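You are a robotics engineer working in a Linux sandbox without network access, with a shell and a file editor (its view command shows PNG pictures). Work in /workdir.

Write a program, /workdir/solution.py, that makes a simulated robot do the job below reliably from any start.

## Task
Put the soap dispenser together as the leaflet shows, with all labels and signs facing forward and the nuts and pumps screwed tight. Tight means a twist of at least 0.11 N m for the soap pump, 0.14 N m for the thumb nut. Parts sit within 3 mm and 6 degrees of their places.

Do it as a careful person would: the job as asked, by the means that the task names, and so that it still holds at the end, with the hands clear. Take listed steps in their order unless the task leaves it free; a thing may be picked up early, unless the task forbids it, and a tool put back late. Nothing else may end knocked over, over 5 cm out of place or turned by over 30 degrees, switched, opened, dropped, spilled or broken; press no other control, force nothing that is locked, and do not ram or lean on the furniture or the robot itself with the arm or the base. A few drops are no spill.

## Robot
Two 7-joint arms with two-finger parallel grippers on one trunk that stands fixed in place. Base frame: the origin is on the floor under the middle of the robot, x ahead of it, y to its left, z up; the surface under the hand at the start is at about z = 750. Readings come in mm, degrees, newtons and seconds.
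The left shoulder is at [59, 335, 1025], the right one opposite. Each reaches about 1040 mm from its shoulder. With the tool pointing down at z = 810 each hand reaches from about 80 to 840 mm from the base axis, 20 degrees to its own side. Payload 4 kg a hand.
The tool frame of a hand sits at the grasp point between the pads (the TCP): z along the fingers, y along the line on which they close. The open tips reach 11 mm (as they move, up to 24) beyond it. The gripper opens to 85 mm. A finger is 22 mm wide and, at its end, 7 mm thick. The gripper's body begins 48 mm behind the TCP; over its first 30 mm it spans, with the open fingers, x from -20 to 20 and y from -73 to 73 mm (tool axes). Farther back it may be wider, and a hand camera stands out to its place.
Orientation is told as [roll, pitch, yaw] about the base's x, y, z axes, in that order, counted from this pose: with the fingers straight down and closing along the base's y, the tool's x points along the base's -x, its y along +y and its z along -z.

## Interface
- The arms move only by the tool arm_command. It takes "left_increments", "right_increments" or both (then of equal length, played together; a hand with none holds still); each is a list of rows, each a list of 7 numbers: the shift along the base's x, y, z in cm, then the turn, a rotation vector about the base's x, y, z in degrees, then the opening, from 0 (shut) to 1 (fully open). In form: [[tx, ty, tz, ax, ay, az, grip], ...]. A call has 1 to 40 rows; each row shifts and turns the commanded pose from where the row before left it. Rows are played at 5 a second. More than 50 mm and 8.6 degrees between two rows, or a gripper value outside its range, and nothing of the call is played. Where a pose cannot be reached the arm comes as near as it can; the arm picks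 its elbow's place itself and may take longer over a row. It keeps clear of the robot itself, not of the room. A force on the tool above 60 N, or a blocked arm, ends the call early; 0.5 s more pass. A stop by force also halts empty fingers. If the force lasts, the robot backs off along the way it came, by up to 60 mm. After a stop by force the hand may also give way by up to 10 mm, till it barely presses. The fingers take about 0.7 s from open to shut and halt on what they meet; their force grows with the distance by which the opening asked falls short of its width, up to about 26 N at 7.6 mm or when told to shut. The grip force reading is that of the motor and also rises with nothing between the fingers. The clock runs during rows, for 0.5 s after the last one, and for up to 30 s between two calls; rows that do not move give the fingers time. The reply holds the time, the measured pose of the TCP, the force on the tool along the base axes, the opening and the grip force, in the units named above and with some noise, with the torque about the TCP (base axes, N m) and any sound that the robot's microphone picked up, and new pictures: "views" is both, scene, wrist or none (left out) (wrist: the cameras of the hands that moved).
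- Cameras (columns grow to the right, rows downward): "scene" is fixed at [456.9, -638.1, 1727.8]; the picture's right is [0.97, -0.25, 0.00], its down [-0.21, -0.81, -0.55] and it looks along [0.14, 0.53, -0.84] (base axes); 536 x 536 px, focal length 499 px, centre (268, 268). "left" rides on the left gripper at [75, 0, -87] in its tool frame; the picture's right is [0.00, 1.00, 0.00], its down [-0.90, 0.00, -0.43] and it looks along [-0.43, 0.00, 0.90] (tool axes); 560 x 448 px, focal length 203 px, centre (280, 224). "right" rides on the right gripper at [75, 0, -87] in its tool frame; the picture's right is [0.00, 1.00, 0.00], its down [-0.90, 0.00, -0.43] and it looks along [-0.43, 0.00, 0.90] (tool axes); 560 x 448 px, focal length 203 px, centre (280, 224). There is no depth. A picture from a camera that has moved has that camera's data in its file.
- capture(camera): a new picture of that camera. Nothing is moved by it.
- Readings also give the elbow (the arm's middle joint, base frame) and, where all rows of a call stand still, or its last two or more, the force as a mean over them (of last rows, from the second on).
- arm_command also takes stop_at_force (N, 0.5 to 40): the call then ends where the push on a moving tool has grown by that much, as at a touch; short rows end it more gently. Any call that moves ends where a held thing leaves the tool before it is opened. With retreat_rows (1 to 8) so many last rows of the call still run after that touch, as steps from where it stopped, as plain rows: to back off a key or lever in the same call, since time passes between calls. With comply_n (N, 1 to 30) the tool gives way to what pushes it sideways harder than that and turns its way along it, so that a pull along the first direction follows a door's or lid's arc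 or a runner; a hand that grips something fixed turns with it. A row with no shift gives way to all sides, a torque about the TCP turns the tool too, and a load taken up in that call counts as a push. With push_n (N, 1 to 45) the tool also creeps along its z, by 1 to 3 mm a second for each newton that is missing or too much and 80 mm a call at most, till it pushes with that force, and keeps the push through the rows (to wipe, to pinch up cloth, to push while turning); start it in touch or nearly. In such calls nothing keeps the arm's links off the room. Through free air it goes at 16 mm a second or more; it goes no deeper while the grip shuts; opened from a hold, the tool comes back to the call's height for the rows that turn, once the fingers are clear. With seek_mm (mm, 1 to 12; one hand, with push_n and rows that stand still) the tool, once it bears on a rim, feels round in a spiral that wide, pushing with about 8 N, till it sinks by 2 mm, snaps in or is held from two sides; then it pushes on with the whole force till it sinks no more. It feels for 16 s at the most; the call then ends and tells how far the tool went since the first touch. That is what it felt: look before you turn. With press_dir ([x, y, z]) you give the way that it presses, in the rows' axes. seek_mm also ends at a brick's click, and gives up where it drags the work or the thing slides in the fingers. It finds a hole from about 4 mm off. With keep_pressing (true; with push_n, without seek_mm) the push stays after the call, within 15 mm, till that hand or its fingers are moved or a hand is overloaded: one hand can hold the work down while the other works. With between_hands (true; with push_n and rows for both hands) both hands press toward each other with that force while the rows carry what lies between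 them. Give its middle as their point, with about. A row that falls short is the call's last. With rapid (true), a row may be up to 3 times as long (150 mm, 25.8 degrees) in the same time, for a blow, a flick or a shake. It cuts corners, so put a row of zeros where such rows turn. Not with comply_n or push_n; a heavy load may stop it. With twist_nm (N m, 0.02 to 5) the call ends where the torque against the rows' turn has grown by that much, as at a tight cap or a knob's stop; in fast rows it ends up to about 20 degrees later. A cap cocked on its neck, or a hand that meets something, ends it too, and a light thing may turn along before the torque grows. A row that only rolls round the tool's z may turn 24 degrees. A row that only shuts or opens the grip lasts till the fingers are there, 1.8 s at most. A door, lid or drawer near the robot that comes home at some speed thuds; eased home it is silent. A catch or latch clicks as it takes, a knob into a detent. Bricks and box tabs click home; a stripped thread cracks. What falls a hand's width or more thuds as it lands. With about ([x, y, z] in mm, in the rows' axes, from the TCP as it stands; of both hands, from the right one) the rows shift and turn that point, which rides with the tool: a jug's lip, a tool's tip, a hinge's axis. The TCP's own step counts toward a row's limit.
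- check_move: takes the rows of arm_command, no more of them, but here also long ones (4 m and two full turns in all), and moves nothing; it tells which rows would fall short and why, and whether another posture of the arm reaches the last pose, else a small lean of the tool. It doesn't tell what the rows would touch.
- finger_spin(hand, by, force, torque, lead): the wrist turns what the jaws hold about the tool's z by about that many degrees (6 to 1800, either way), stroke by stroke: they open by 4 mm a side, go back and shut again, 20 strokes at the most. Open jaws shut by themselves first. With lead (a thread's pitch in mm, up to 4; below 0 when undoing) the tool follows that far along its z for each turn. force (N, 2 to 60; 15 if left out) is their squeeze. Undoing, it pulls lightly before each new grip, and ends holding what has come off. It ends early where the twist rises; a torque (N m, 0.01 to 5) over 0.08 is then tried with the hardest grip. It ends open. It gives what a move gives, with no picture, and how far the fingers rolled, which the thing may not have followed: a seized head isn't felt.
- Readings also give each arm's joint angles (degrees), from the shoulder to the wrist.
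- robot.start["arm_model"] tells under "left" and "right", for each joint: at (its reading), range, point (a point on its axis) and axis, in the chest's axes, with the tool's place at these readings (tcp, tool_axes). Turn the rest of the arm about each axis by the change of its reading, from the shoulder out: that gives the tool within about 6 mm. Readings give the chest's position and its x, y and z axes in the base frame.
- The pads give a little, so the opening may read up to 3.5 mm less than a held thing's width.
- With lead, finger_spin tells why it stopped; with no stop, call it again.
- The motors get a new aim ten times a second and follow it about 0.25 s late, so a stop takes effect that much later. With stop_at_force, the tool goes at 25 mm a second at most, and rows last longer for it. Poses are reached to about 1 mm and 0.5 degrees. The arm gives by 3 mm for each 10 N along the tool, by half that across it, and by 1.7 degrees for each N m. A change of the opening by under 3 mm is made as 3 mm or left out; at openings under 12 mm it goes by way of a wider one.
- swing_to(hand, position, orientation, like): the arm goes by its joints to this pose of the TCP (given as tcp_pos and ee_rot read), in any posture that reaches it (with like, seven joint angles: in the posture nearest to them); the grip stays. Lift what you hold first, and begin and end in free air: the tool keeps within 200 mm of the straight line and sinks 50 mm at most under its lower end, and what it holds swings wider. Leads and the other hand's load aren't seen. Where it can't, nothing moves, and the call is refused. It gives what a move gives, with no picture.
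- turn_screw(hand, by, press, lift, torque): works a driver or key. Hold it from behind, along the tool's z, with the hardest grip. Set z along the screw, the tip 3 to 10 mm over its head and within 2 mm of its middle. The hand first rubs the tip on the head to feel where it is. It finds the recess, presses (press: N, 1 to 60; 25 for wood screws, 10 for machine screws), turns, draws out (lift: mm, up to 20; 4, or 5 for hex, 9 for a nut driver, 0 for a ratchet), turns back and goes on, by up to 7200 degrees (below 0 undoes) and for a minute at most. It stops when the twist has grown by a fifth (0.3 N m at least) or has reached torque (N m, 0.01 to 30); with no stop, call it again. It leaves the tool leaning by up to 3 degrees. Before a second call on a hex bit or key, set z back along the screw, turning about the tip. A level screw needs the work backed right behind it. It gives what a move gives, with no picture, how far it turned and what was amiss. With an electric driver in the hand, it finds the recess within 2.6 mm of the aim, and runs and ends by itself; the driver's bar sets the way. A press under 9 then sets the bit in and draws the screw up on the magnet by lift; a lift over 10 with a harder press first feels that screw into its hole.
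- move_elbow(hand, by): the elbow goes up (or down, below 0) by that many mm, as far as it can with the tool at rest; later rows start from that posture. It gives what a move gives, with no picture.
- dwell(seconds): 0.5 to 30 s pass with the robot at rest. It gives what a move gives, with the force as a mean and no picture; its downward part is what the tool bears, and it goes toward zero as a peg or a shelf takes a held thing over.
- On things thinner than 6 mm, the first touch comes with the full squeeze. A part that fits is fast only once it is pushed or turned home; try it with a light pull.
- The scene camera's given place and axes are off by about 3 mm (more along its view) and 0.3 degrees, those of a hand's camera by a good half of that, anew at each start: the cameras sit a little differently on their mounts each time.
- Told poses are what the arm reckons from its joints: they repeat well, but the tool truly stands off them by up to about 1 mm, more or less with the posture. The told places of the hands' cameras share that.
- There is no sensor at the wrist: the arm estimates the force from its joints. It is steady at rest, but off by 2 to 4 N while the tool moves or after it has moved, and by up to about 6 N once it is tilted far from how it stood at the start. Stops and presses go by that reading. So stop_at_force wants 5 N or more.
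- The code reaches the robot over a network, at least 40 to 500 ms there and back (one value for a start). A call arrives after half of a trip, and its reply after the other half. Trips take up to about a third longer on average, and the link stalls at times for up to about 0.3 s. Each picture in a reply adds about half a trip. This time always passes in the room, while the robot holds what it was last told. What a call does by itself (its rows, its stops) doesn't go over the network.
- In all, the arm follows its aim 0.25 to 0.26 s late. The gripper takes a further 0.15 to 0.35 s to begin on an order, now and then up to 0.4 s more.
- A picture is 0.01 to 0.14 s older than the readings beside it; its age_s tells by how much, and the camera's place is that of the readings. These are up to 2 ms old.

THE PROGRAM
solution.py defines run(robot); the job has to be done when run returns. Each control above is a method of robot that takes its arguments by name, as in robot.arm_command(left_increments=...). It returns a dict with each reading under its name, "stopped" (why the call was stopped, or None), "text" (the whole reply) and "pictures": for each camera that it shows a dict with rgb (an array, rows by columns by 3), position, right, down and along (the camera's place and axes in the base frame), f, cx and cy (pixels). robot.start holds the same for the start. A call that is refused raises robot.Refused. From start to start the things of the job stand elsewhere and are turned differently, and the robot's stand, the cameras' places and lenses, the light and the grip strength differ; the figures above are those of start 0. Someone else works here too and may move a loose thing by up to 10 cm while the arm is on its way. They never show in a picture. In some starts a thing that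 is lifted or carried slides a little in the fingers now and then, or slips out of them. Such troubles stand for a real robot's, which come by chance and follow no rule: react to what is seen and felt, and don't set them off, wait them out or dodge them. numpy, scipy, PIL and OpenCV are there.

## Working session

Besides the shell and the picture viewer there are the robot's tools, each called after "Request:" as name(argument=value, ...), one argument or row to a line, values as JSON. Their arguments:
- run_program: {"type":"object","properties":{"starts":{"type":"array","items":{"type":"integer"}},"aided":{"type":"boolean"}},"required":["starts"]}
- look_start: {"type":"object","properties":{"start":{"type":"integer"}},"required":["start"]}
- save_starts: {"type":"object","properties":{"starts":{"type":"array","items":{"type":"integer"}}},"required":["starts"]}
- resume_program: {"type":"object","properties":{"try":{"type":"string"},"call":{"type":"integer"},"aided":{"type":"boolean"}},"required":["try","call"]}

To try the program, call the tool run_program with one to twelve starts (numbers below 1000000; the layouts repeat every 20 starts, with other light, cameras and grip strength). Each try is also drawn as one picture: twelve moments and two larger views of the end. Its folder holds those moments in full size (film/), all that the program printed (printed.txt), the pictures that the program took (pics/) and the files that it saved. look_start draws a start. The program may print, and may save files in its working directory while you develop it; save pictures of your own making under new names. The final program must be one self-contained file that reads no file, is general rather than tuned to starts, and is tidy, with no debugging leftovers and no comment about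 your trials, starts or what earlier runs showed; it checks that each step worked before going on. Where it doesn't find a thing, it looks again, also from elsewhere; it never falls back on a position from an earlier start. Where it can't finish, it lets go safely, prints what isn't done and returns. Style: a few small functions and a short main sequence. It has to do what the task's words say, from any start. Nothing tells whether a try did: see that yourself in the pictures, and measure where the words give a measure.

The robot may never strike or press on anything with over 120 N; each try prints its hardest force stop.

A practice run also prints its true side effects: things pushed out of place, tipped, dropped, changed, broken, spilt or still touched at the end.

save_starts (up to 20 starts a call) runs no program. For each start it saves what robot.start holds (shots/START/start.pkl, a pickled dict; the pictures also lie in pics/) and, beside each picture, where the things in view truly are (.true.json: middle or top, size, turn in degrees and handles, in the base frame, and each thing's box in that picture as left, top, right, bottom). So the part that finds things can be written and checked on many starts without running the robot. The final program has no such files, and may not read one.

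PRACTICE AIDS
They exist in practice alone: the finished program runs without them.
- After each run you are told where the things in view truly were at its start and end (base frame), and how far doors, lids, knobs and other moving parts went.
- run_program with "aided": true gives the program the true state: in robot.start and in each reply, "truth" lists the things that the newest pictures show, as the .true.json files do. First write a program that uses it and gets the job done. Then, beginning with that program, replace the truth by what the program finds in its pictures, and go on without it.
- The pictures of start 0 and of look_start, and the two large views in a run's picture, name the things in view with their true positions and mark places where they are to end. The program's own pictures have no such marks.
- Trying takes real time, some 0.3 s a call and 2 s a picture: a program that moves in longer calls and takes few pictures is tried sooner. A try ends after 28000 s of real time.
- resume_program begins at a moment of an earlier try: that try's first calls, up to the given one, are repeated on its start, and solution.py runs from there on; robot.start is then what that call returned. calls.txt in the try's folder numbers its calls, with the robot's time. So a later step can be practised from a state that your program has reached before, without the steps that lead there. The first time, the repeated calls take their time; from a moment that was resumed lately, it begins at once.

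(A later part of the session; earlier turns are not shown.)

Request:
run_program(
  starts=[1012,1013,1014,1015,1016,1017,1018,1019,1020,1021,1022,1023],
)

```text
start 1012: the program ran to its end; ended at 2455 s after 853 calls; force stops 0; side effects: none; picture: runs/065_start1012/film.png
truly, at the start (base frame, mm): dispenser stand middle [360.0, -35.0, 817.0], turned 91.0 degrees; shampoo refill middle [461.0, 76.0, 778.0], turned -179.0 degrees; shampoo sign middle [330.0, 270.0, 772.0], turned -90.0 degrees; conditioner refill middle [445.0, 348.0, 825.0], turned -95.0 degrees; conditioner sign middle [330.0, 198.0, 772.0], turned -90.0 degrees; body wash refill middle [465.0, 270.0, 825.0], turned -87.0 degrees; body wash sign middle [330.0, 342.0, 772.0], turned -90.0 degrees; lock plate middle [526.0, -33.0, 774.0], turned -87.0 degrees; soap pump middle [427.0, -329.0, 842.0], turned -96.0 degrees; soap pump middle [419.0, -398.0, 842.0], turned -96.0 degrees; soap pump middle [412.0, -468.0, 842.0], turned -96.0 degrees; thumb nut middle [285.0, -289.0, 761.0], turned -94.0 degrees; thumb nut middle [485.0, -240.0, 757.0], turned -132.0 degrees; refill board middle [405.0, 270.0, 758.0], turned -90.0 degrees; plate rest middle [526.0, -33.0, 760.0], turned -87.0 degrees; dispenser leaflet middle [695.0, -65.0, 883.0], turned -86.0 degrees
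truly, at the end (base frame, mm): dispenser stand middle [360.0, -35.0, 817.0], turned 91.0 degrees; shampoo refill middle [346.0, -105.0, 829.0], turned 89.0 degrees; shampoo sign middle [397.0, -104.0, 776.0], turned 91.0 degrees; conditioner refill middle [345.0, -35.0, 829.0], turned 89.0 degrees; conditioner sign middle [396.0, -34.0, 776.0], turned 91.0 degrees; body wash refill middle [344.0, 35.0, 829.0], turned 89.0 degrees; body wash sign middle [394.0, 35.0, 776.0], turned 91.0 degrees; lock plate middle [345.0, -35.0, 872.0], turned -89.0 degrees; soap pump middle [353.0, -35.0, 855.0], turned 91.0 degrees; soap pump middle [354.0, -105.0, 855.0], turned 91.0 degrees; thumb nut middle [343.0, 90.0, 883.0], turned -78.0 degrees; thumb nut middle [347.0, -160.0, 883.0], turned -143.0 degrees; pump board middle [388.0, -395.0, 809.0], turned -96.0 degrees; refill board middle [405.0, 270.0, 758.0], turned -90.0 degrees
shampoo refill: the shampoo refill has been moved
The dispenser is complete.

start 1013: the program ran to its end; ended at 1963 s after 743 calls; force stops 0; side effects: none; picture: runs/065_start1013/film.png
truly, at the start (base frame, mm): dispenser stand middle [558.0, -24.0, 817.0], turned -88.0 degrees; shampoo refill middle [542.0, 256.0, 825.0], turned -1.0 degrees; shampoo sign middle [480.0, 320.0, 772.0], turned -90.0 degrees; conditioner refill middle [595.0, 398.0, 825.0], turned -95.0 degrees; conditioner sign middle [480.0, 248.0, 772.0], turned -90.0 degrees; body wash refill middle [615.0, 320.0, 825.0], turned -87.0 degrees; body wash sign middle [480.0, 392.0, 772.0], turned -90.0 degrees; lock plate middle [702.0, -47.0, 774.0], turned -81.0 degrees; soap pump middle [609.0, -268.0, 842.0], turned -99.0 degrees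; soap pump middle [597.0, -337.0, 842.0], turned -99.0 degrees; soap pump middle [586.0, -407.0, 842.0], turned -99.0 degrees; thumb nut middle [664.0, -348.0, 765.0], turned 45.0 degrees; thumb nut middle [488.0, -216.0, 765.0], turned 167.0 degrees; pump board middle [566.0, -332.0, 809.0], turned -99.0 degrees; refill board middle [555.0, 320.0, 758.0], turned -90.0 degrees
truly, at the end (base frame, mm): dispenser stand middle [558.0, -24.0, 817.0], turned -89.0 degrees; shampoo refill middle [572.0, 46.0, 829.0], turned -90.0 degrees; shampoo sign middle [520.0, 44.0, 776.0], turned -88.0 degrees; conditioner refill middle [573.0, -24.0, 829.0], turned -90.0 degrees; conditioner sign middle [523.0, -25.0, 776.0], turned -89.0 degrees; body wash refill middle [575.0, -94.0, 829.0], turned -90.0 degrees; body wash sign middle [524.0, -95.0, 776.0], turned -89.0 degrees; lock plate middle [573.0, -23.0, 872.0], turned -89.0 degrees; soap pump middle [564.0, 46.0, 855.0], turned -89.0 degrees; soap pump middle [565.0, -24.0, 855.0], turned -88.0 degrees; soap pump middle [567.0, -94.0, 855.0], turned -89.0 degrees; thumb nut middle [577.0, -149.0, 883.0], turned 172.0 degrees; thumb nut middle [570.0, 101.0, 883.0], turned -155.0 degrees; pump board middle [566.0, -332.0, 809.0], turned -99.0 degrees; refill board middle [555.0, 320.0, 758.0], turned -90.0 degrees
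The dispenser is complete.

start 1014: the program ran to its end; ended at 2233 s after 897 calls; force stops 0; side effects: none; picture: runs/065_start1014/film.png
truly, at the start (base frame, mm): dispenser stand middle [494.0, -58.0, 817.0], turned -51.0 degrees; shampoo refill middle [545.0, 210.0, 825.0], turned -81.0 degrees; shampoo sign middle [480.0, 220.0, 772.0], turned -90.0 degrees; conditioner refill middle [595.0, 298.0, 825.0], turned -95.0 degrees; conditioner sign middle [480.0, 148.0, 772.0], turned -90.0 degrees; body wash refill middle [615.0, 220.0, 825.0], turned -87.0 degrees; body wash sign middle [480.0, 292.0, 772.0], turned -90.0 degrees; lock plate middle [682.0, -92.0, 774.0], turned -90.0 degrees; soap pump middle [608.0, -326.0, 842.0], turned -90.0 degrees; soap pump middle [607.0, -396.0, 842.0], turned -90.0 degrees; soap pump middle [607.0, -466.0, 842.0], turned -90.0 degrees; thumb nut middle [485.0, -525.0, 757.0], turned -119.0 degrees; thumb nut middle [509.0, -309.0, 765.0], turned -163.0 degrees; refill board middle [555.0, 220.0, 758.0], turned -90.0 degrees; pump board middle [575.0, -396.0, 809.0], turned -90.0 degrees; plate rest middle [682.0, -92.0, 760.0], turned -90.0 degrees
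truly, at the end (base frame, mm): dispenser stand middle [495.0, -57.0, 817.0], turned -52.0 degrees; shampoo refill middle [463.0, 7.0, 829.0], turned -53.0 degrees; shampoo sign middle [423.0, -25.0, 776.0], turned -52.0 degrees; conditioner refill middle [507.0, -48.0, 829.0], turned -53.0 degrees; conditioner sign middle [467.0, -80.0, 776.0], turned -52.0 degrees; body wash refill middle [550.0, -103.0, 829.0], turned -53.0 degrees; body wash sign middle [510.0, -135.0, 776.0], turned -52.0 degrees; lock plate middle [506.0, -48.0, 872.0], turned 128.0 degrees; soap pump middle [500.0, -53.0, 855.0], turned -51.0 degrees; soap pump middle [544.0, -108.0, 855.0], turned -52.0 degrees; thumb nut middle [584.0, -146.0, 883.0], turned -2.0 degrees; pump board middle [575.0, -396.0, 809.0], turned -90.0 degrees
The dispenser is complete.

start 1015: the program ran to its end; ended at 1971 s after 786 calls; force stops 0; side effects: none; picture: runs/065_start1015/film.png
truly, at the start (base frame, mm): dispenser stand middle [386.0, -96.0, 817.0], turned 105.0 degrees; shampoo refill middle [484.0, 126.0, 825.0], turned -84.0 degrees; shampoo sign middle [379.0, 205.0, 772.0], turned -90.0 degrees; conditioner refill middle [494.0, 282.0, 825.0], turned -95.0 degrees; conditioner sign middle [379.0, 133.0, 772.0], turned -90.0 degrees; body wash refill middle [514.0, 204.0, 825.0], turned -87.0 degrees; body wash sign middle [379.0, 277.0, 772.0], turned -90.0 degrees; lock plate middle [557.0, -78.0, 774.0], turned -88.0 degrees; soap pump middle [522.0, -324.0, 842.0], turned -91.0 degrees; soap pump middle [521.0, -394.0, 842.0], turned -91.0 degrees; soap pump middle [520.0, -464.0, 842.0], turned -91.0 degrees; thumb nut middle [410.0, -485.0, 765.0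], turned 139.0 degrees; thumb nut middle [490.0, -523.0, 757.0], turned 172.0 degrees; pump board middle [489.0, -394.0, 809.0], turned -91.0 degrees; refill board middle [454.0, 204.0, 758.0], turned -90.0 degrees; plate rest middle [557.0, -78.0, 760.0], turned -88.0 degrees
truly, at the end (base frame, mm): dispenser stand middle [385.0, -95.0, 817.0], turned 105.0 degrees; shampoo refill middle [389.0, -166.0, 829.0], turned 104.0 degrees; shampoo sign middle [439.0, -153.0, 776.0], turned 105.0 degrees; conditioner refill middle [371.0, -99.0, 829.0], turned 104.0 degrees; conditioner sign middle [420.0, -85.0, 776.0], turned 105.0 degrees; body wash refill middle [353.0, -31.0, 829.0], turned 104.0 degrees; body wash sign middle [401.0, -18.0, 776.0], turned 105.0 degrees; lock plate middle [371.0, -100.0, 872.0], turned -75.0 degrees; soap pump middle [397.0, -164.0, 855.0], turned 106.0 degrees; soap pump middle [379.0, -97.0, 855.0], turned 107.0 degrees; soap pump middle [360.0, -29.0, 855.0], turned 106.0 degrees; thumb nut middle [404.0, -219.0, 883.0], turned 46.0 degrees; thumb nut middle [338.0, 22.0, 883.0], turned 44.0 degrees; pump board middle [489.0, -394.0, 809.0], turned -91.0 degrees
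left thumb nut: the left thumb nut is not where it was
The dispenser is complete.

start 1016: the program ran to its end; ended at 1916 s after 759 calls; force stops 0; side effects: none; picture: runs/065_start1016/film.png
truly, at the start (base frame, mm): dispenser stand middle [529.0, -120.0, 817.0], turned -78.0 degrees; shampoo refill middle [646.0, 125.0, 825.0], turned 18.0 degrees; shampoo sign middle [480.0, 220.0, 772.0], turned -90.0 degrees; conditioner refill middle [595.0, 298.0, 825.0], turned -95.0 degrees; conditioner sign middle [480.0, 148.0, 772.0], turned -90.0 degrees; body wash refill middle [615.0, 220.0, 825.0], turned -87.0 degrees; body wash sign middle [480.0, 292.0, 772.0], turned -90.0 degrees; lock plate middle [664.0, -110.0, 774.0], turned -93.0 degrees; soap pump middle [600.0, -361.0, 842.0], turned -99.0 degrees; soap pump middle [590.0, -430.0, 842.0], turned -99.0 degrees; soap pump middle [579.0, -499.0, 842.0], turned -99.0 degrees; thumb nut middle [636.0, -488.0, 765.0], turned -92.0 degrees; thumb nut middle [489.0, -419.0, 765.0], turned -175.0 degrees; pump board middle [558.0, -425.0, 809.0], turned -99.0 degrees; plate rest middle [664.0, -110.0, 760.0], turned -93.0 degrees; refill board middle [555.0, 220.0, 758.0], turned -90.0 degrees
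truly, at the end (base frame, mm): dispenser stand middle [530.0, -119.0, 817.0], turned -78.0 degrees; shampoo refill middle [530.0, -48.0, 829.0], turned -79.0 degrees; shampoo sign middle [480.0, -58.0, 776.0], turned -78.0 degrees; conditioner refill middle [544.0, -116.0, 829.0], turned -80.0 degrees; conditioner sign middle [494.0, -127.0, 776.0], turned -79.0 degrees; body wash refill middle [559.0, -185.0, 829.0], turned -80.0 degrees; body wash sign middle [509.0, -196.0, 776.0], turned -78.0 degrees; lock plate middle [544.0, -116.0, 872.0], turned -78.0 degrees; soap pump middle [522.0, -49.0, 855.0], turned -78.0 degrees; soap pump middle [551.0, -186.0, 855.0], turned -79.0 degrees; soap pump middle [536.0, -118.0, 855.0], turned -78.0 degrees; thumb nut middle [570.0, -239.0, 883.0], turned 11.0 degrees; thumb nut middle [519.0, 6.0, 883.0], turned -174.0 degrees; pump board middle [558.0, -425.0, 809.0], turned -99.0 degrees
The dispenser is complete.

start 1017: the program ran to its end; ended at 2431 s after 940 calls; force stops 0; side effects: none; picture: runs/065_start1017/film.png
truly, at the start (base frame, mm): dispenser stand middle [333.0, -16.0, 817.0], turned -61.0 degrees; shampoo refill middle [470.0, 237.0, 825.0], turned -84.0 degrees; shampoo sign middle [330.0, 320.0, 772.0], turned -90.0 degrees; conditioner refill middle [445.0, 398.0, 825.0], turned -95.0 degrees; conditioner sign middle [330.0, 248.0, 772.0], turned -90.0 degrees; body wash refill middle [465.0, 320.0, 825.0], turned -87.0 degrees; body wash sign middle [330.0, 392.0, 772.0], turned -90.0 degrees; lock plate middle [501.0, -7.0, 774.0], turned -90.0 degrees; soap pump middle [430.0, -252.0, 842.0], turned -101.0 degrees; soap pump middle [417.0, -320.0,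 842.0], turned -101.0 degrees; soap pump middle [404.0, -389.0, 842.0], turned -101.0 degrees; thumb nut middle [310.0, -236.0, 765.0], turned 171.0 degrees; thumb nut middle [514.0, -421.0, 757.0], turned 123.0 degrees; refill board middle [405.0, 320.0, 758.0], turned -90.0 degrees; plate rest middle [501.0, -7.0, 760.0], turned -90.0 degrees; dispenser leaflet middle [712.0, -17.0, 883.0], turned -93.0 degrees
truly, at the end (base frame, mm): dispenser stand middle [334.0, -16.0, 817.0], turned -60.0 degrees; shampoo refill middle [312.0, 52.0, 829.0], turned -62.0 degrees; shampoo sign middle [268.0, 27.0, 776.0], turned -60.0 degrees; conditioner refill middle [347.0, -9.0, 829.0], turned -62.0 degrees; conditioner sign middle [303.0, -34.0, 776.0], turned -60.0 degrees; body wash refill middle [382.0, -69.0, 829.0], turned -62.0 degrees; body wash sign middle [337.0, -95.0, 776.0], turned -60.0 degrees; lock plate middle [347.0, -9.0, 872.0], turned -60.0 degrees; soap pump middle [340.0, -13.0, 855.0], turned -60.0 degrees; soap pump middle [305.0, 48.0, 855.0], turned -59.0 degrees; soap pump middle [375.0, -73.0, 855.0], turned -61.0 degrees; thumb nut middle [409.0, -117.0, 883.0], turned -172.0 degrees; thumb nut middle [285.0, 100.0, 883.0], turned -172.0 degrees; pump board middle [385.0, -314.0, 809.0], turned -101.0 degrees; refill board middle [405.0, 320.0, 758.0], turned -90.0 degrees; hand brush middle [740.0, -730.0, 819.0], turned 160.0 degrees
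shampoo refill: it slipped out of the fingers
shampoo sign: it slipped out of the fingers
shampoo sign: it slipped out of the fingers
The dispenser is complete.

start 1018: the program ran to its end; ended at 2152 s after 826 calls; force stops 0; side effects: none; picture: runs/065_start1018/film.png
truly, at the start (base frame, mm): dispenser stand middle [441.0, 35.0, 817.0], turned -118.0 degrees; shampoo refill middle [490.0, 289.0, 825.0], turned 110.0 degrees; shampoo sign middle [430.0, 370.0, 772.0], turned -90.0 degrees; conditioner refill middle [545.0, 448.0, 825.0], turned -95.0 degrees; conditioner sign middle [430.0, 298.0, 772.0], turned -90.0 degrees; body wash refill middle [565.0, 370.0, 825.0], turned -87.0 degrees; body wash sign middle [430.0, 442.0, 772.0], turned -90.0 degrees; lock plate middle [612.0, 62.0, 774.0], turned -90.0 degrees; soap pump middle [537.0, -223.0, 842.0], turned -102.0 degrees; soap pump middle [522.0, -292.0, 842.0], turned -102.0 degrees; soap pump middle [508.0, -360.0, 842.0], turned -102.0 degrees; thumb nut middle [406.0, -365.0, 765.0], turned 53.0 degrees; refill board middle [505.0, 370.0, 758.0], turned -90.0 degrees; plate rest middle [612.0, 62.0, 760.0], turned -90.0 degrees; pump board middle [491.0, -285.0, 809.0], turned -102.0 degrees
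truly, at the end (base frame, mm): dispenser stand middle [441.0, 35.0, 817.0], turned -117.0 degrees; shampoo refill middle [487.0, 90.0, 829.0], turned -119.0 degrees; shampoo sign middle [442.0, 114.0, 776.0], turned -117.0 degrees; conditioner refill middle [455.0, 28.0, 829.0], turned -119.0 degrees; conditioner sign middle [409.0, 52.0, 776.0], turned -117.0 degrees; body wash refill middle [422.0, -34.0, 829.0], turned -119.0 degrees; body wash sign middle [378.0, -10.0, 776.0], turned -118.0 degrees; lock plate middle [455.0, 28.0, 872.0], turned -118.0 degrees; soap pump middle [480.0, 94.0, 855.0], turned -118.0 degrees; soap pump middle [447.0, 32.0, 855.0], turned -117.0 degrees; soap pump middle [415.0, -30.0, 855.0], turned -117.0 degrees; thumb nut middle [397.0, -83.0, 883.0], turned 90.0 degrees; thumb nut middle [512.0, 139.0, 883.0], turned 64.0 degrees; refill board middle [505.0, 370.0, 758.0], turned -90.0 degrees; pump board middle [491.0, -285.0, 809.0], turned -102.0 degrees
The dispenser is complete.

start 1019: the program ran to its end; ended at 2044 s after 812 calls; force stops 0; side effects: none; picture: runs/065_start1019/film.png
truly, at the start (base frame, mm): dispenser stand middle [469.0, -6.0, 817.0], turned -88.0 degrees; shampoo refill middle [604.0, 243.0, 825.0], turned 53.0 degrees; shampoo sign middle [430.0, 320.0, 772.0], turned -90.0 degrees; conditioner refill middle [545.0, 398.0, 825.0], turned -95.0 degrees; conditioner sign middle [430.0, 248.0, 772.0], turned -90.0 degrees; body wash refill middle [565.0, 320.0, 825.0], turned -87.0 degrees; body wash sign middle [430.0, 392.0, 772.0], turned -90.0 degrees; lock plate middle [597.0, -9.0, 774.0], turned -82.0 degrees; soap pump middle [536.0, -281.0, 842.0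], turned -103.0 degrees; soap pump middle [520.0, -350.0, 842.0], turned -103.0 degrees; soap pump middle [504.0, -418.0, 842.0], turned -103.0 degrees; thumb nut middle [588.0, -300.0, 765.0], turned -101.0 degrees; thumb nut middle [480.0, -270.0, 765.0], turned 17.0 degrees; refill board middle [505.0, 320.0, 758.0], turned -90.0 degrees; pump board middle [489.0, -343.0, 809.0], turned -103.0 degrees; plate rest middle [597.0, -9.0, 760.0], turned -82.0 degrees
truly, at the end (base frame, mm): dispenser stand middle [469.0, -5.0, 817.0], turned -88.0 degrees; shampoo refill middle [481.0, 65.0, 829.0], turned -89.0 degrees; shampoo sign middle [430.0, 64.0, 776.0], turned -88.0 degrees; conditioner refill middle [484.0, -4.0, 829.0], turned -89.0 degrees; conditioner sign middle [433.0, -6.0, 776.0], turned -88.0 degrees; body wash refill middle [487.0, -74.0, 829.0], turned -89.0 degrees; body wash sign middle [435.0, -77.0, 776.0], turned -88.0 degrees; lock plate middle [484.0, -5.0, 872.0], turned -88.0 degrees; soap pump middle [479.0, -75.0, 855.0], turned -88.0 degrees; thumb nut middle [489.0, -129.0, 883.0], turned 28.0 degrees; pump board middle [489.0, -342.0, 809.0], turned -103.0 degrees; refill board middle [505.0, 320.0, 758.0], turned -90.0 degrees
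The dispenser is complete.

start 1020: the program ran to its end; ended at 2234 s after 909 calls; force stops 0; side effects: none; picture: runs/065_start1020/film.png
truly, at the start (base frame, mm): dispenser stand middle [540.0, -50.0, 817.0], turned -131.0 degrees; shampoo refill middle [605.0, 151.0, 825.0], turned -177.0 degrees; shampoo sign middle [530.0, 220.0, 772.0], turned -90.0 degrees; conditioner refill middle [645.0, 298.0, 825.0], turned -95.0 degrees; conditioner sign middle [530.0, 148.0, 772.0], turned -90.0 degrees; body wash refill middle [665.0, 220.0, 825.0], turned -87.0 degrees; body wash sign middle [530.0, 292.0, 772.0], turned -90.0 degrees; lock plate middle [720.0, -95.0, 774.0], turned -90.0 degrees; soap pump middle [640.0, -319.0, 842.0], turned -90.0 degrees; soap pump middle [640.0, -389.0, 842.0], turned -90.0 degrees; soap pump middle [639.0, -459.0, 842.0], turned -90.0 degrees; thumb nut middle [700.0, -515.0, 761.0], turned 26.0 degrees; thumb nut middle [575.0, -324.0, 765.0], turned 157.0 degrees; pump board middle [608.0, -389.0, 809.0], turned -90.0 degrees; refill board middle [605.0, 220.0, 758.0], turned -90.0 degrees; plate rest middle [720.0, -95.0, 760.0], turned -90.0 degrees
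truly, at the end (base frame, mm): dispenser stand middle [540.0, -50.0, 817.0], turned -131.0 degrees; shampoo refill middle [597.0, -8.0, 829.0], turned -133.0 degrees; shampoo sign middle [559.0, 26.0, 776.0], turned -131.0 degrees; conditioner refill middle [551.0, -60.0, 829.0], turned -133.0 degrees; conditioner sign middle [512.0, -26.0, 776.0], turned -131.0 degrees; body wash refill middle [505.0, -113.0, 829.0], turned -133.0 degrees; body wash sign middle [467.0, -79.0, 776.0], turned -131.0 degrees; lock plate middle [551.0, -60.0, 872.0], turned -131.0 degrees; soap pump middle [591.0, -2.0, 855.0], turned -131.0 degrees; soap pump middle [499.0, -108.0, 855.0], turned -130.0 degrees; soap pump middle [545.0, -55.0, 855.0], turned -133.0 degrees; thumb nut middle [469.0, -154.0, 883.0], turned -78.0 degrees; thumb nut middle [634.0, 34.0, 883.0], turned -164.0 degrees; pump board middle [608.0, -389.0, 809.0], turned -90.0 degrees
The dispenser is complete.

start 1021: the program ran to its end; ended at 1892 s after 763 calls; force stops 0; side effects: none; picture: runs/065_start1021/film.png
truly, at the start (base frame, mm): dispenser stand middle [470.0, -117.0, 817.0], turned 92.0 degrees; shampoo refill middle [533.0, 130.0, 825.0], turned -83.0 degrees; shampoo sign middle [427.0, 207.0, 772.0], turned -89.0 degrees; conditioner refill middle [541.0, 287.0, 825.0], turned -94.0 degrees; conditioner sign middle [428.0, 135.0, 772.0], turned -89.0 degrees; body wash refill middle [562.0, 209.0, 825.0], turned -86.0 degrees; body wash sign middle [426.0, 279.0, 772.0], turned -89.0 degrees; lock plate middle [600.0, -83.0, 774.0], turned -83.0 degrees; soap pump middle [543.0, -345.0, 842.0], turned -99.0 degrees; soap pump middle [533.0, -414.0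, 842.0], turned -99.0 degrees; soap pump middle [522.0, -483.0, 842.0], turned -99.0 degrees; thumb nut middle [582.0, -524.0, 765.0], turned 60.0 degrees; thumb nut middle [417.0, -482.0, 765.0], turned 130.0 degrees; refill board middle [502.0, 208.0, 758.0], turned -89.0 degrees; plate rest middle [600.0, -83.0, 760.0], turned -83.0 degrees; pump board middle [501.0, -409.0, 809.0], turned -99.0 degrees
truly, at the end (base frame, mm): dispenser stand middle [469.0, -117.0, 817.0], turned 92.0 degrees; shampoo refill middle [457.0, -187.0, 829.0], turned 91.0 degrees; shampoo sign middle [509.0, -185.0, 776.0], turned 92.0 degrees; conditioner refill middle [455.0, -117.0, 829.0], turned 91.0 degrees; conditioner sign middle [506.0, -116.0, 776.0], turned 92.0 degrees; body wash refill middle [452.0, -47.0, 829.0], turned 91.0 degrees; body wash sign middle [503.0, -46.0, 776.0], turned 92.0 degrees; lock plate middle [454.0, -118.0, 872.0], turned -88.0 degrees; soap pump middle [460.0, -47.0, 855.0], turned 92.0 degrees; soap pump middle [465.0, -187.0, 855.0], turned 93.0 degrees; soap pump middle [463.0, -117.0, 855.0], turned 92.0 degrees; thumb nut middle [450.0, 8.0, 883.0], turned -141.0 degrees; thumb nut middle [459.0, -242.0, 883.0], turned 162.0 degrees; pump board middle [501.0, -409.0, 809.0], turned -99.0 degrees
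The dispenser is complete.

start 1022: the program ran to its end; ended at 2215 s after 862 calls; force stops 0; side effects: none; picture: runs/065_start1022/film.png
truly, at the start (base frame, mm): dispenser stand middle [407.0, -11.0, 817.0], turned -103.0 degrees; shampoo refill middle [484.0, 214.0, 825.0], turned 97.0 degrees; shampoo sign middle [380.0, 320.0, 772.0], turned -90.0 degrees; conditioner refill middle [495.0, 398.0, 825.0], turned -95.0 degrees; conditioner sign middle [380.0, 248.0, 772.0], turned -90.0 degrees; body wash refill middle [632.0, 275.0, 774.0], turned -18.0 degrees; body wash sign middle [380.0, 392.0, 772.0], turned -90.0 degrees; lock plate middle [549.0, -4.0, 774.0], turned -96.0 degrees; soap pump middle [509.0, -251.0, 842.0], turned -92.0 degrees; soap pump middle [506.0, -321.0, 842.0], turned -92.0 degrees; soap pump middle [504.0, -391.0, 842.0], turned -92.0 degrees; thumb nut middle [305.0, -388.0, 757.0], turned -42.0 degrees; thumb nut middle [565.0, -267.0, 765.0], turned -155.0 degrees; refill board middle [455.0, 320.0, 758.0], turned -90.0 degrees; pump board middle [474.0, -320.0, 809.0], turned -92.0 degrees; plate rest middle [549.0, -4.0, 760.0], turned -96.0 degrees
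truly, at the end (base frame, mm): dispenser stand middle [407.0, -11.0, 817.0], turned -103.0 degrees; shampoo refill middle [437.0, 54.0, 829.0], turned -104.0 degrees; shampoo sign middle [387.0, 65.0, 776.0], turned -102.0 degrees; conditioner refill middle [421.0, -14.0, 829.0], turned -104.0 degrees; conditioner sign middle [371.0, -2.0, 776.0], turned -103.0 degrees; body wash refill middle [406.0, -82.0, 829.0], turned -104.0 degrees; body wash sign middle [356.0, -70.0, 776.0], turned -103.0 degrees; lock plate middle [421.0, -13.0, 872.0], turned -103.0 degrees; soap pump middle [398.0, -81.0, 855.0], turned -103.0 degrees; thumb nut middle [394.0, -136.0, 883.0], turned -46.0 degrees; pump board middle [474.0, -320.0, 809.0], turned -92.0 degrees; refill board middle [455.0, 320.0, 758.0], turned -90.0 degrees
left thumb nut: the left thumb nut is not where it was
The dispenser is complete.

start 1023: the program ran to its end; ended at 2459 s after 901 calls; force stops 0; side effects: none; picture: runs/065_start1023/film.png
truly, at the start (base frame, mm): dispenser stand middle [377.0, -69.0, 817.0], turned -123.0 degrees; shampoo refill middle [435.0, 199.0, 825.0], turned 74.0 degrees; shampoo sign middle [380.0, 220.0, 772.0], turned -90.0 degrees; conditioner refill middle [495.0, 298.0, 825.0], turned -95.0 degrees; conditioner sign middle [380.0, 148.0, 772.0], turned -90.0 degrees; body wash refill middle [515.0, 220.0, 825.0], turned -87.0 degrees; body wash sign middle [380.0, 292.0, 772.0], turned -90.0 degrees; lock plate middle [565.0, -89.0, 774.0], turned -87.0 degrees; soap pump middle [508.0, -306.0, 842.0], turned -96.0 degrees; soap pump middle [501.0, -375.0, 842.0], turned -96.0 degrees; soap pump middle [495.0, -445.0, 842.0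], turned -96.0 degrees; thumb nut middle [369.0, -470.0, 765.0], turned -142.0 degrees; thumb nut middle [346.0, -393.0, 757.0], turned -119.0 degrees; refill board middle [455.0, 220.0, 758.0], turned -90.0 degrees; pump board middle [470.0, -372.0, 809.0], turned -96.0 degrees
truly, at the end (base frame, mm): dispenser stand middle [377.0, -69.0, 817.0], turned -123.0 degrees; shampoo refill middle [428.0, -18.0, 829.0], turned -125.0 degrees; shampoo sign middle [386.0, 10.0, 776.0], turned -123.0 degrees; conditioner refill middle [389.0, -77.0, 829.0], turned -125.0 degrees; conditioner sign middle [346.0, -48.0, 776.0], turned -123.0 degrees; body wash refill middle [351.0, -135.0, 829.0], turned -125.0 degrees; body wash sign middle [308.0, -107.0, 776.0], turned -123.0 degrees; lock plate middle [390.0, -77.0, 872.0], turned -123.0 degrees; soap pump middle [383.0, -72.0, 855.0], turned -123.0 degrees; soap pump middle [344.0, -131.0, 855.0], turned -124.0 degrees; soap pump middle [421.0, -14.0, 855.0], turned -122.0 degrees; thumb nut middle [321.0, -181.0, 883.0], turned -109.0 degrees; thumb nut middle [458.0, 28.0, 883.0], turned -72.0 degrees; pump board middle [470.0, -373.0, 809.0], turned -96.0 degrees
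The dispenser is complete.
```

```bash
cd /workdir; cmp solution.py tmp/solution_v11.py && cmp solution.py runs/065_start1023/solution.py && cmp solution.py runs/064_start1000/solution.py && echo "same as tested"; grep -n "#" solution.py | cut -c1-140; grep -n "open(\|truth\|pickle\|print(" solution.py | cut -c1-160
python3 tmp/end.py 065 "{1012:(360,-35,91),1013:(558,-24,-89),1014:(495,-57,-52),1015:(385,-95,105),1016:(530,-119,-78),1017:(334,-16,-60),1018:(441,35,-117),1019:(469,-5,-88),1020:(540,-50,-131),1021:(469,-117,92),1022:(407,-11,-103),1023:(377,-69,-123)}"; cp tmp/a.png tmp/front65.png
OMP_NUM_THREADS=1 python3 tmp/end2.py 065 "{1012:(360,-35,91),1014:(495,-57,-52),1019:(469,-5,-88),1022:(407,-11,-103)}"
```

```text
same as tested
27:# ---------------------------------------------------------------- geometry
193:# ---------------------------------------------------------------- the things (origin below, front along -y)
270:# ---------------------------------------------------------------- seeing
418:# ---------------------------------------------------------------- finding
502:# ---------------------------------------------------------------- the parts
749:# ---------------------------------------------------------------- moving
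945:# ---------------------------------------------------------------- the table
1171:# ---------------------------------------------------------------- the job
1390:            print(f"{name}: {trouble}")
1412:    print("Not done: " + ", ".join(part.name for part in waiting) if waiting else "The dispenser is complete.")
1012 | q0.64 z+3.0 | q0.65 z+1.6 | q0.43 z+1.2 y+2 | q0.53 z+1.6 y+1 | q0.52 z+1.5 y+2
1014 | q0.47 z-1.6 | q0.78 z-1.3 | q0.48 z-1.4 y-0 | q0.46 z-1.3 y+1 | q0.53 z-1.7 y-0
1019 | q0.54 z+1.7 | q0.53 z+0.1 | q0.39 z+0.1 y+2 | q0.44 z+0.2 y+1 | q0.52 z+0.4 y-0
1022 | q0.36 z-3.0 | q0.59 z-0.0 | q0.39 z-2.4 y+1 | q0.42 z-2.5 y-1 | q0.41 z-2.1 y-3
```

View /workdir/tmp/front65.png

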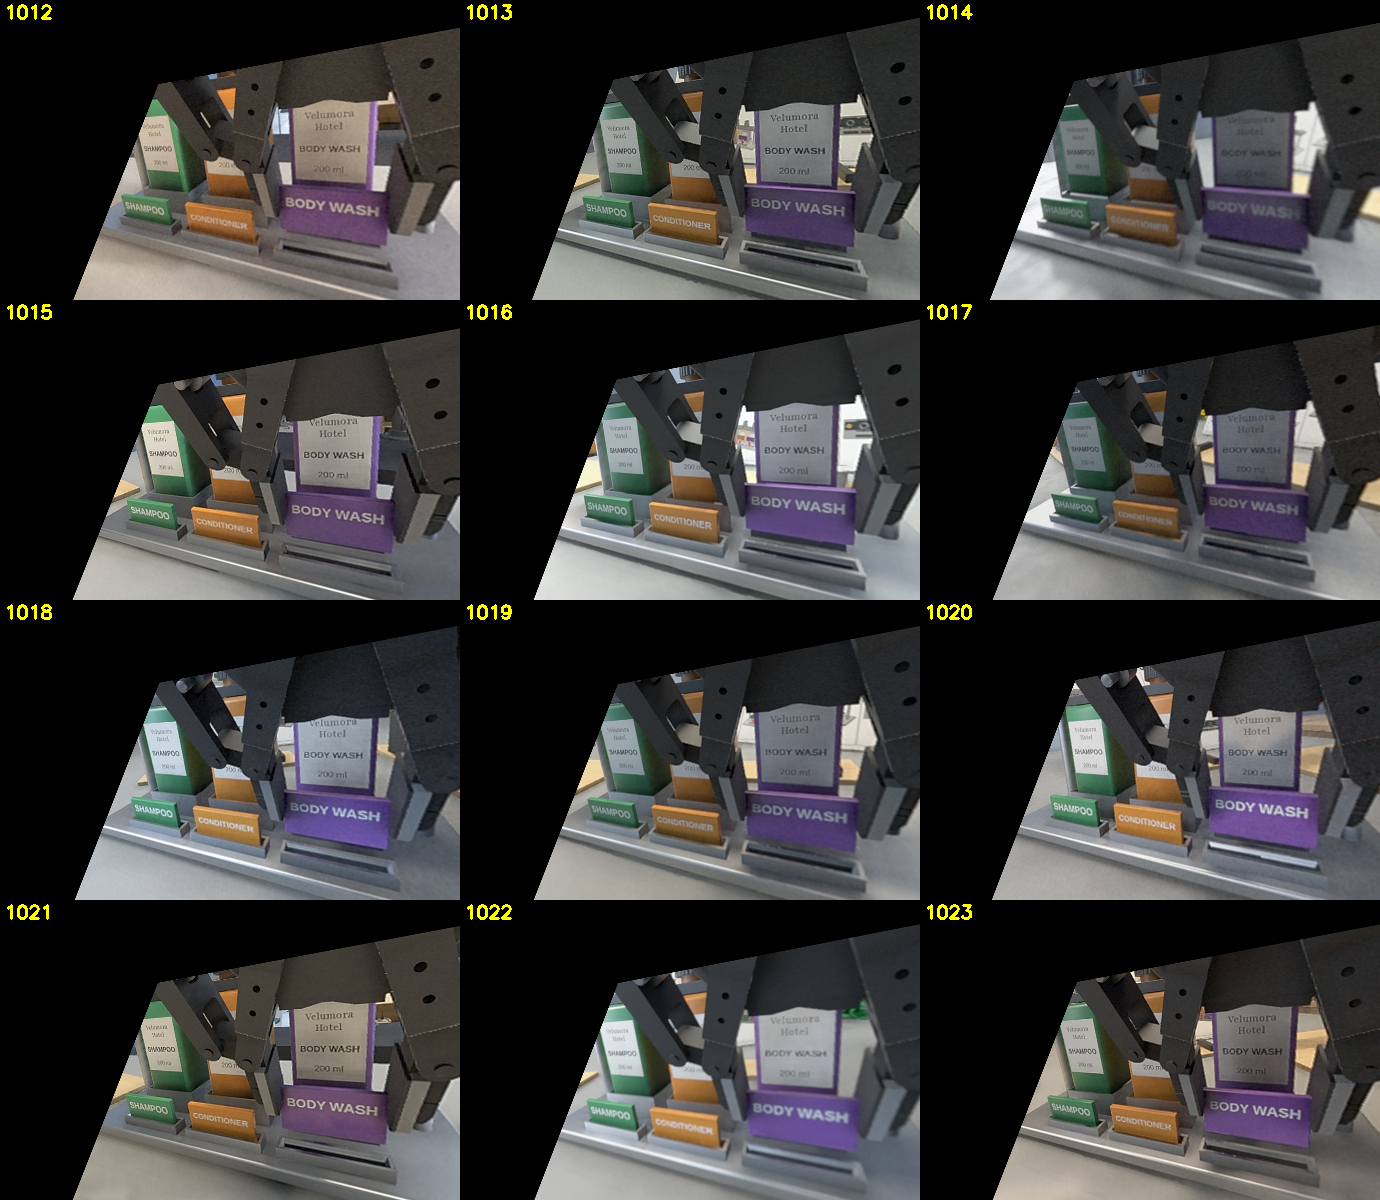

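View /workdir/tmp/a.png

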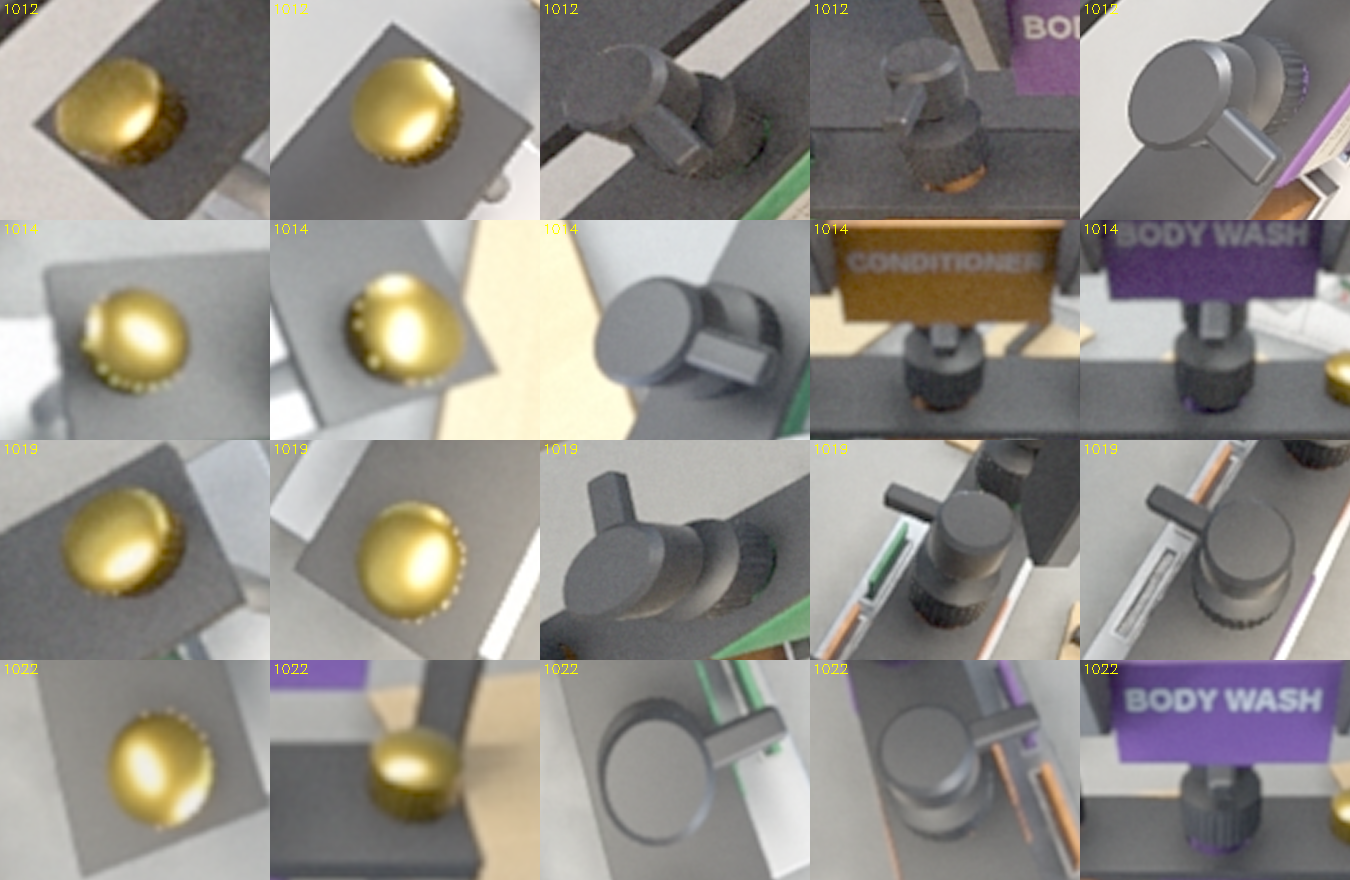

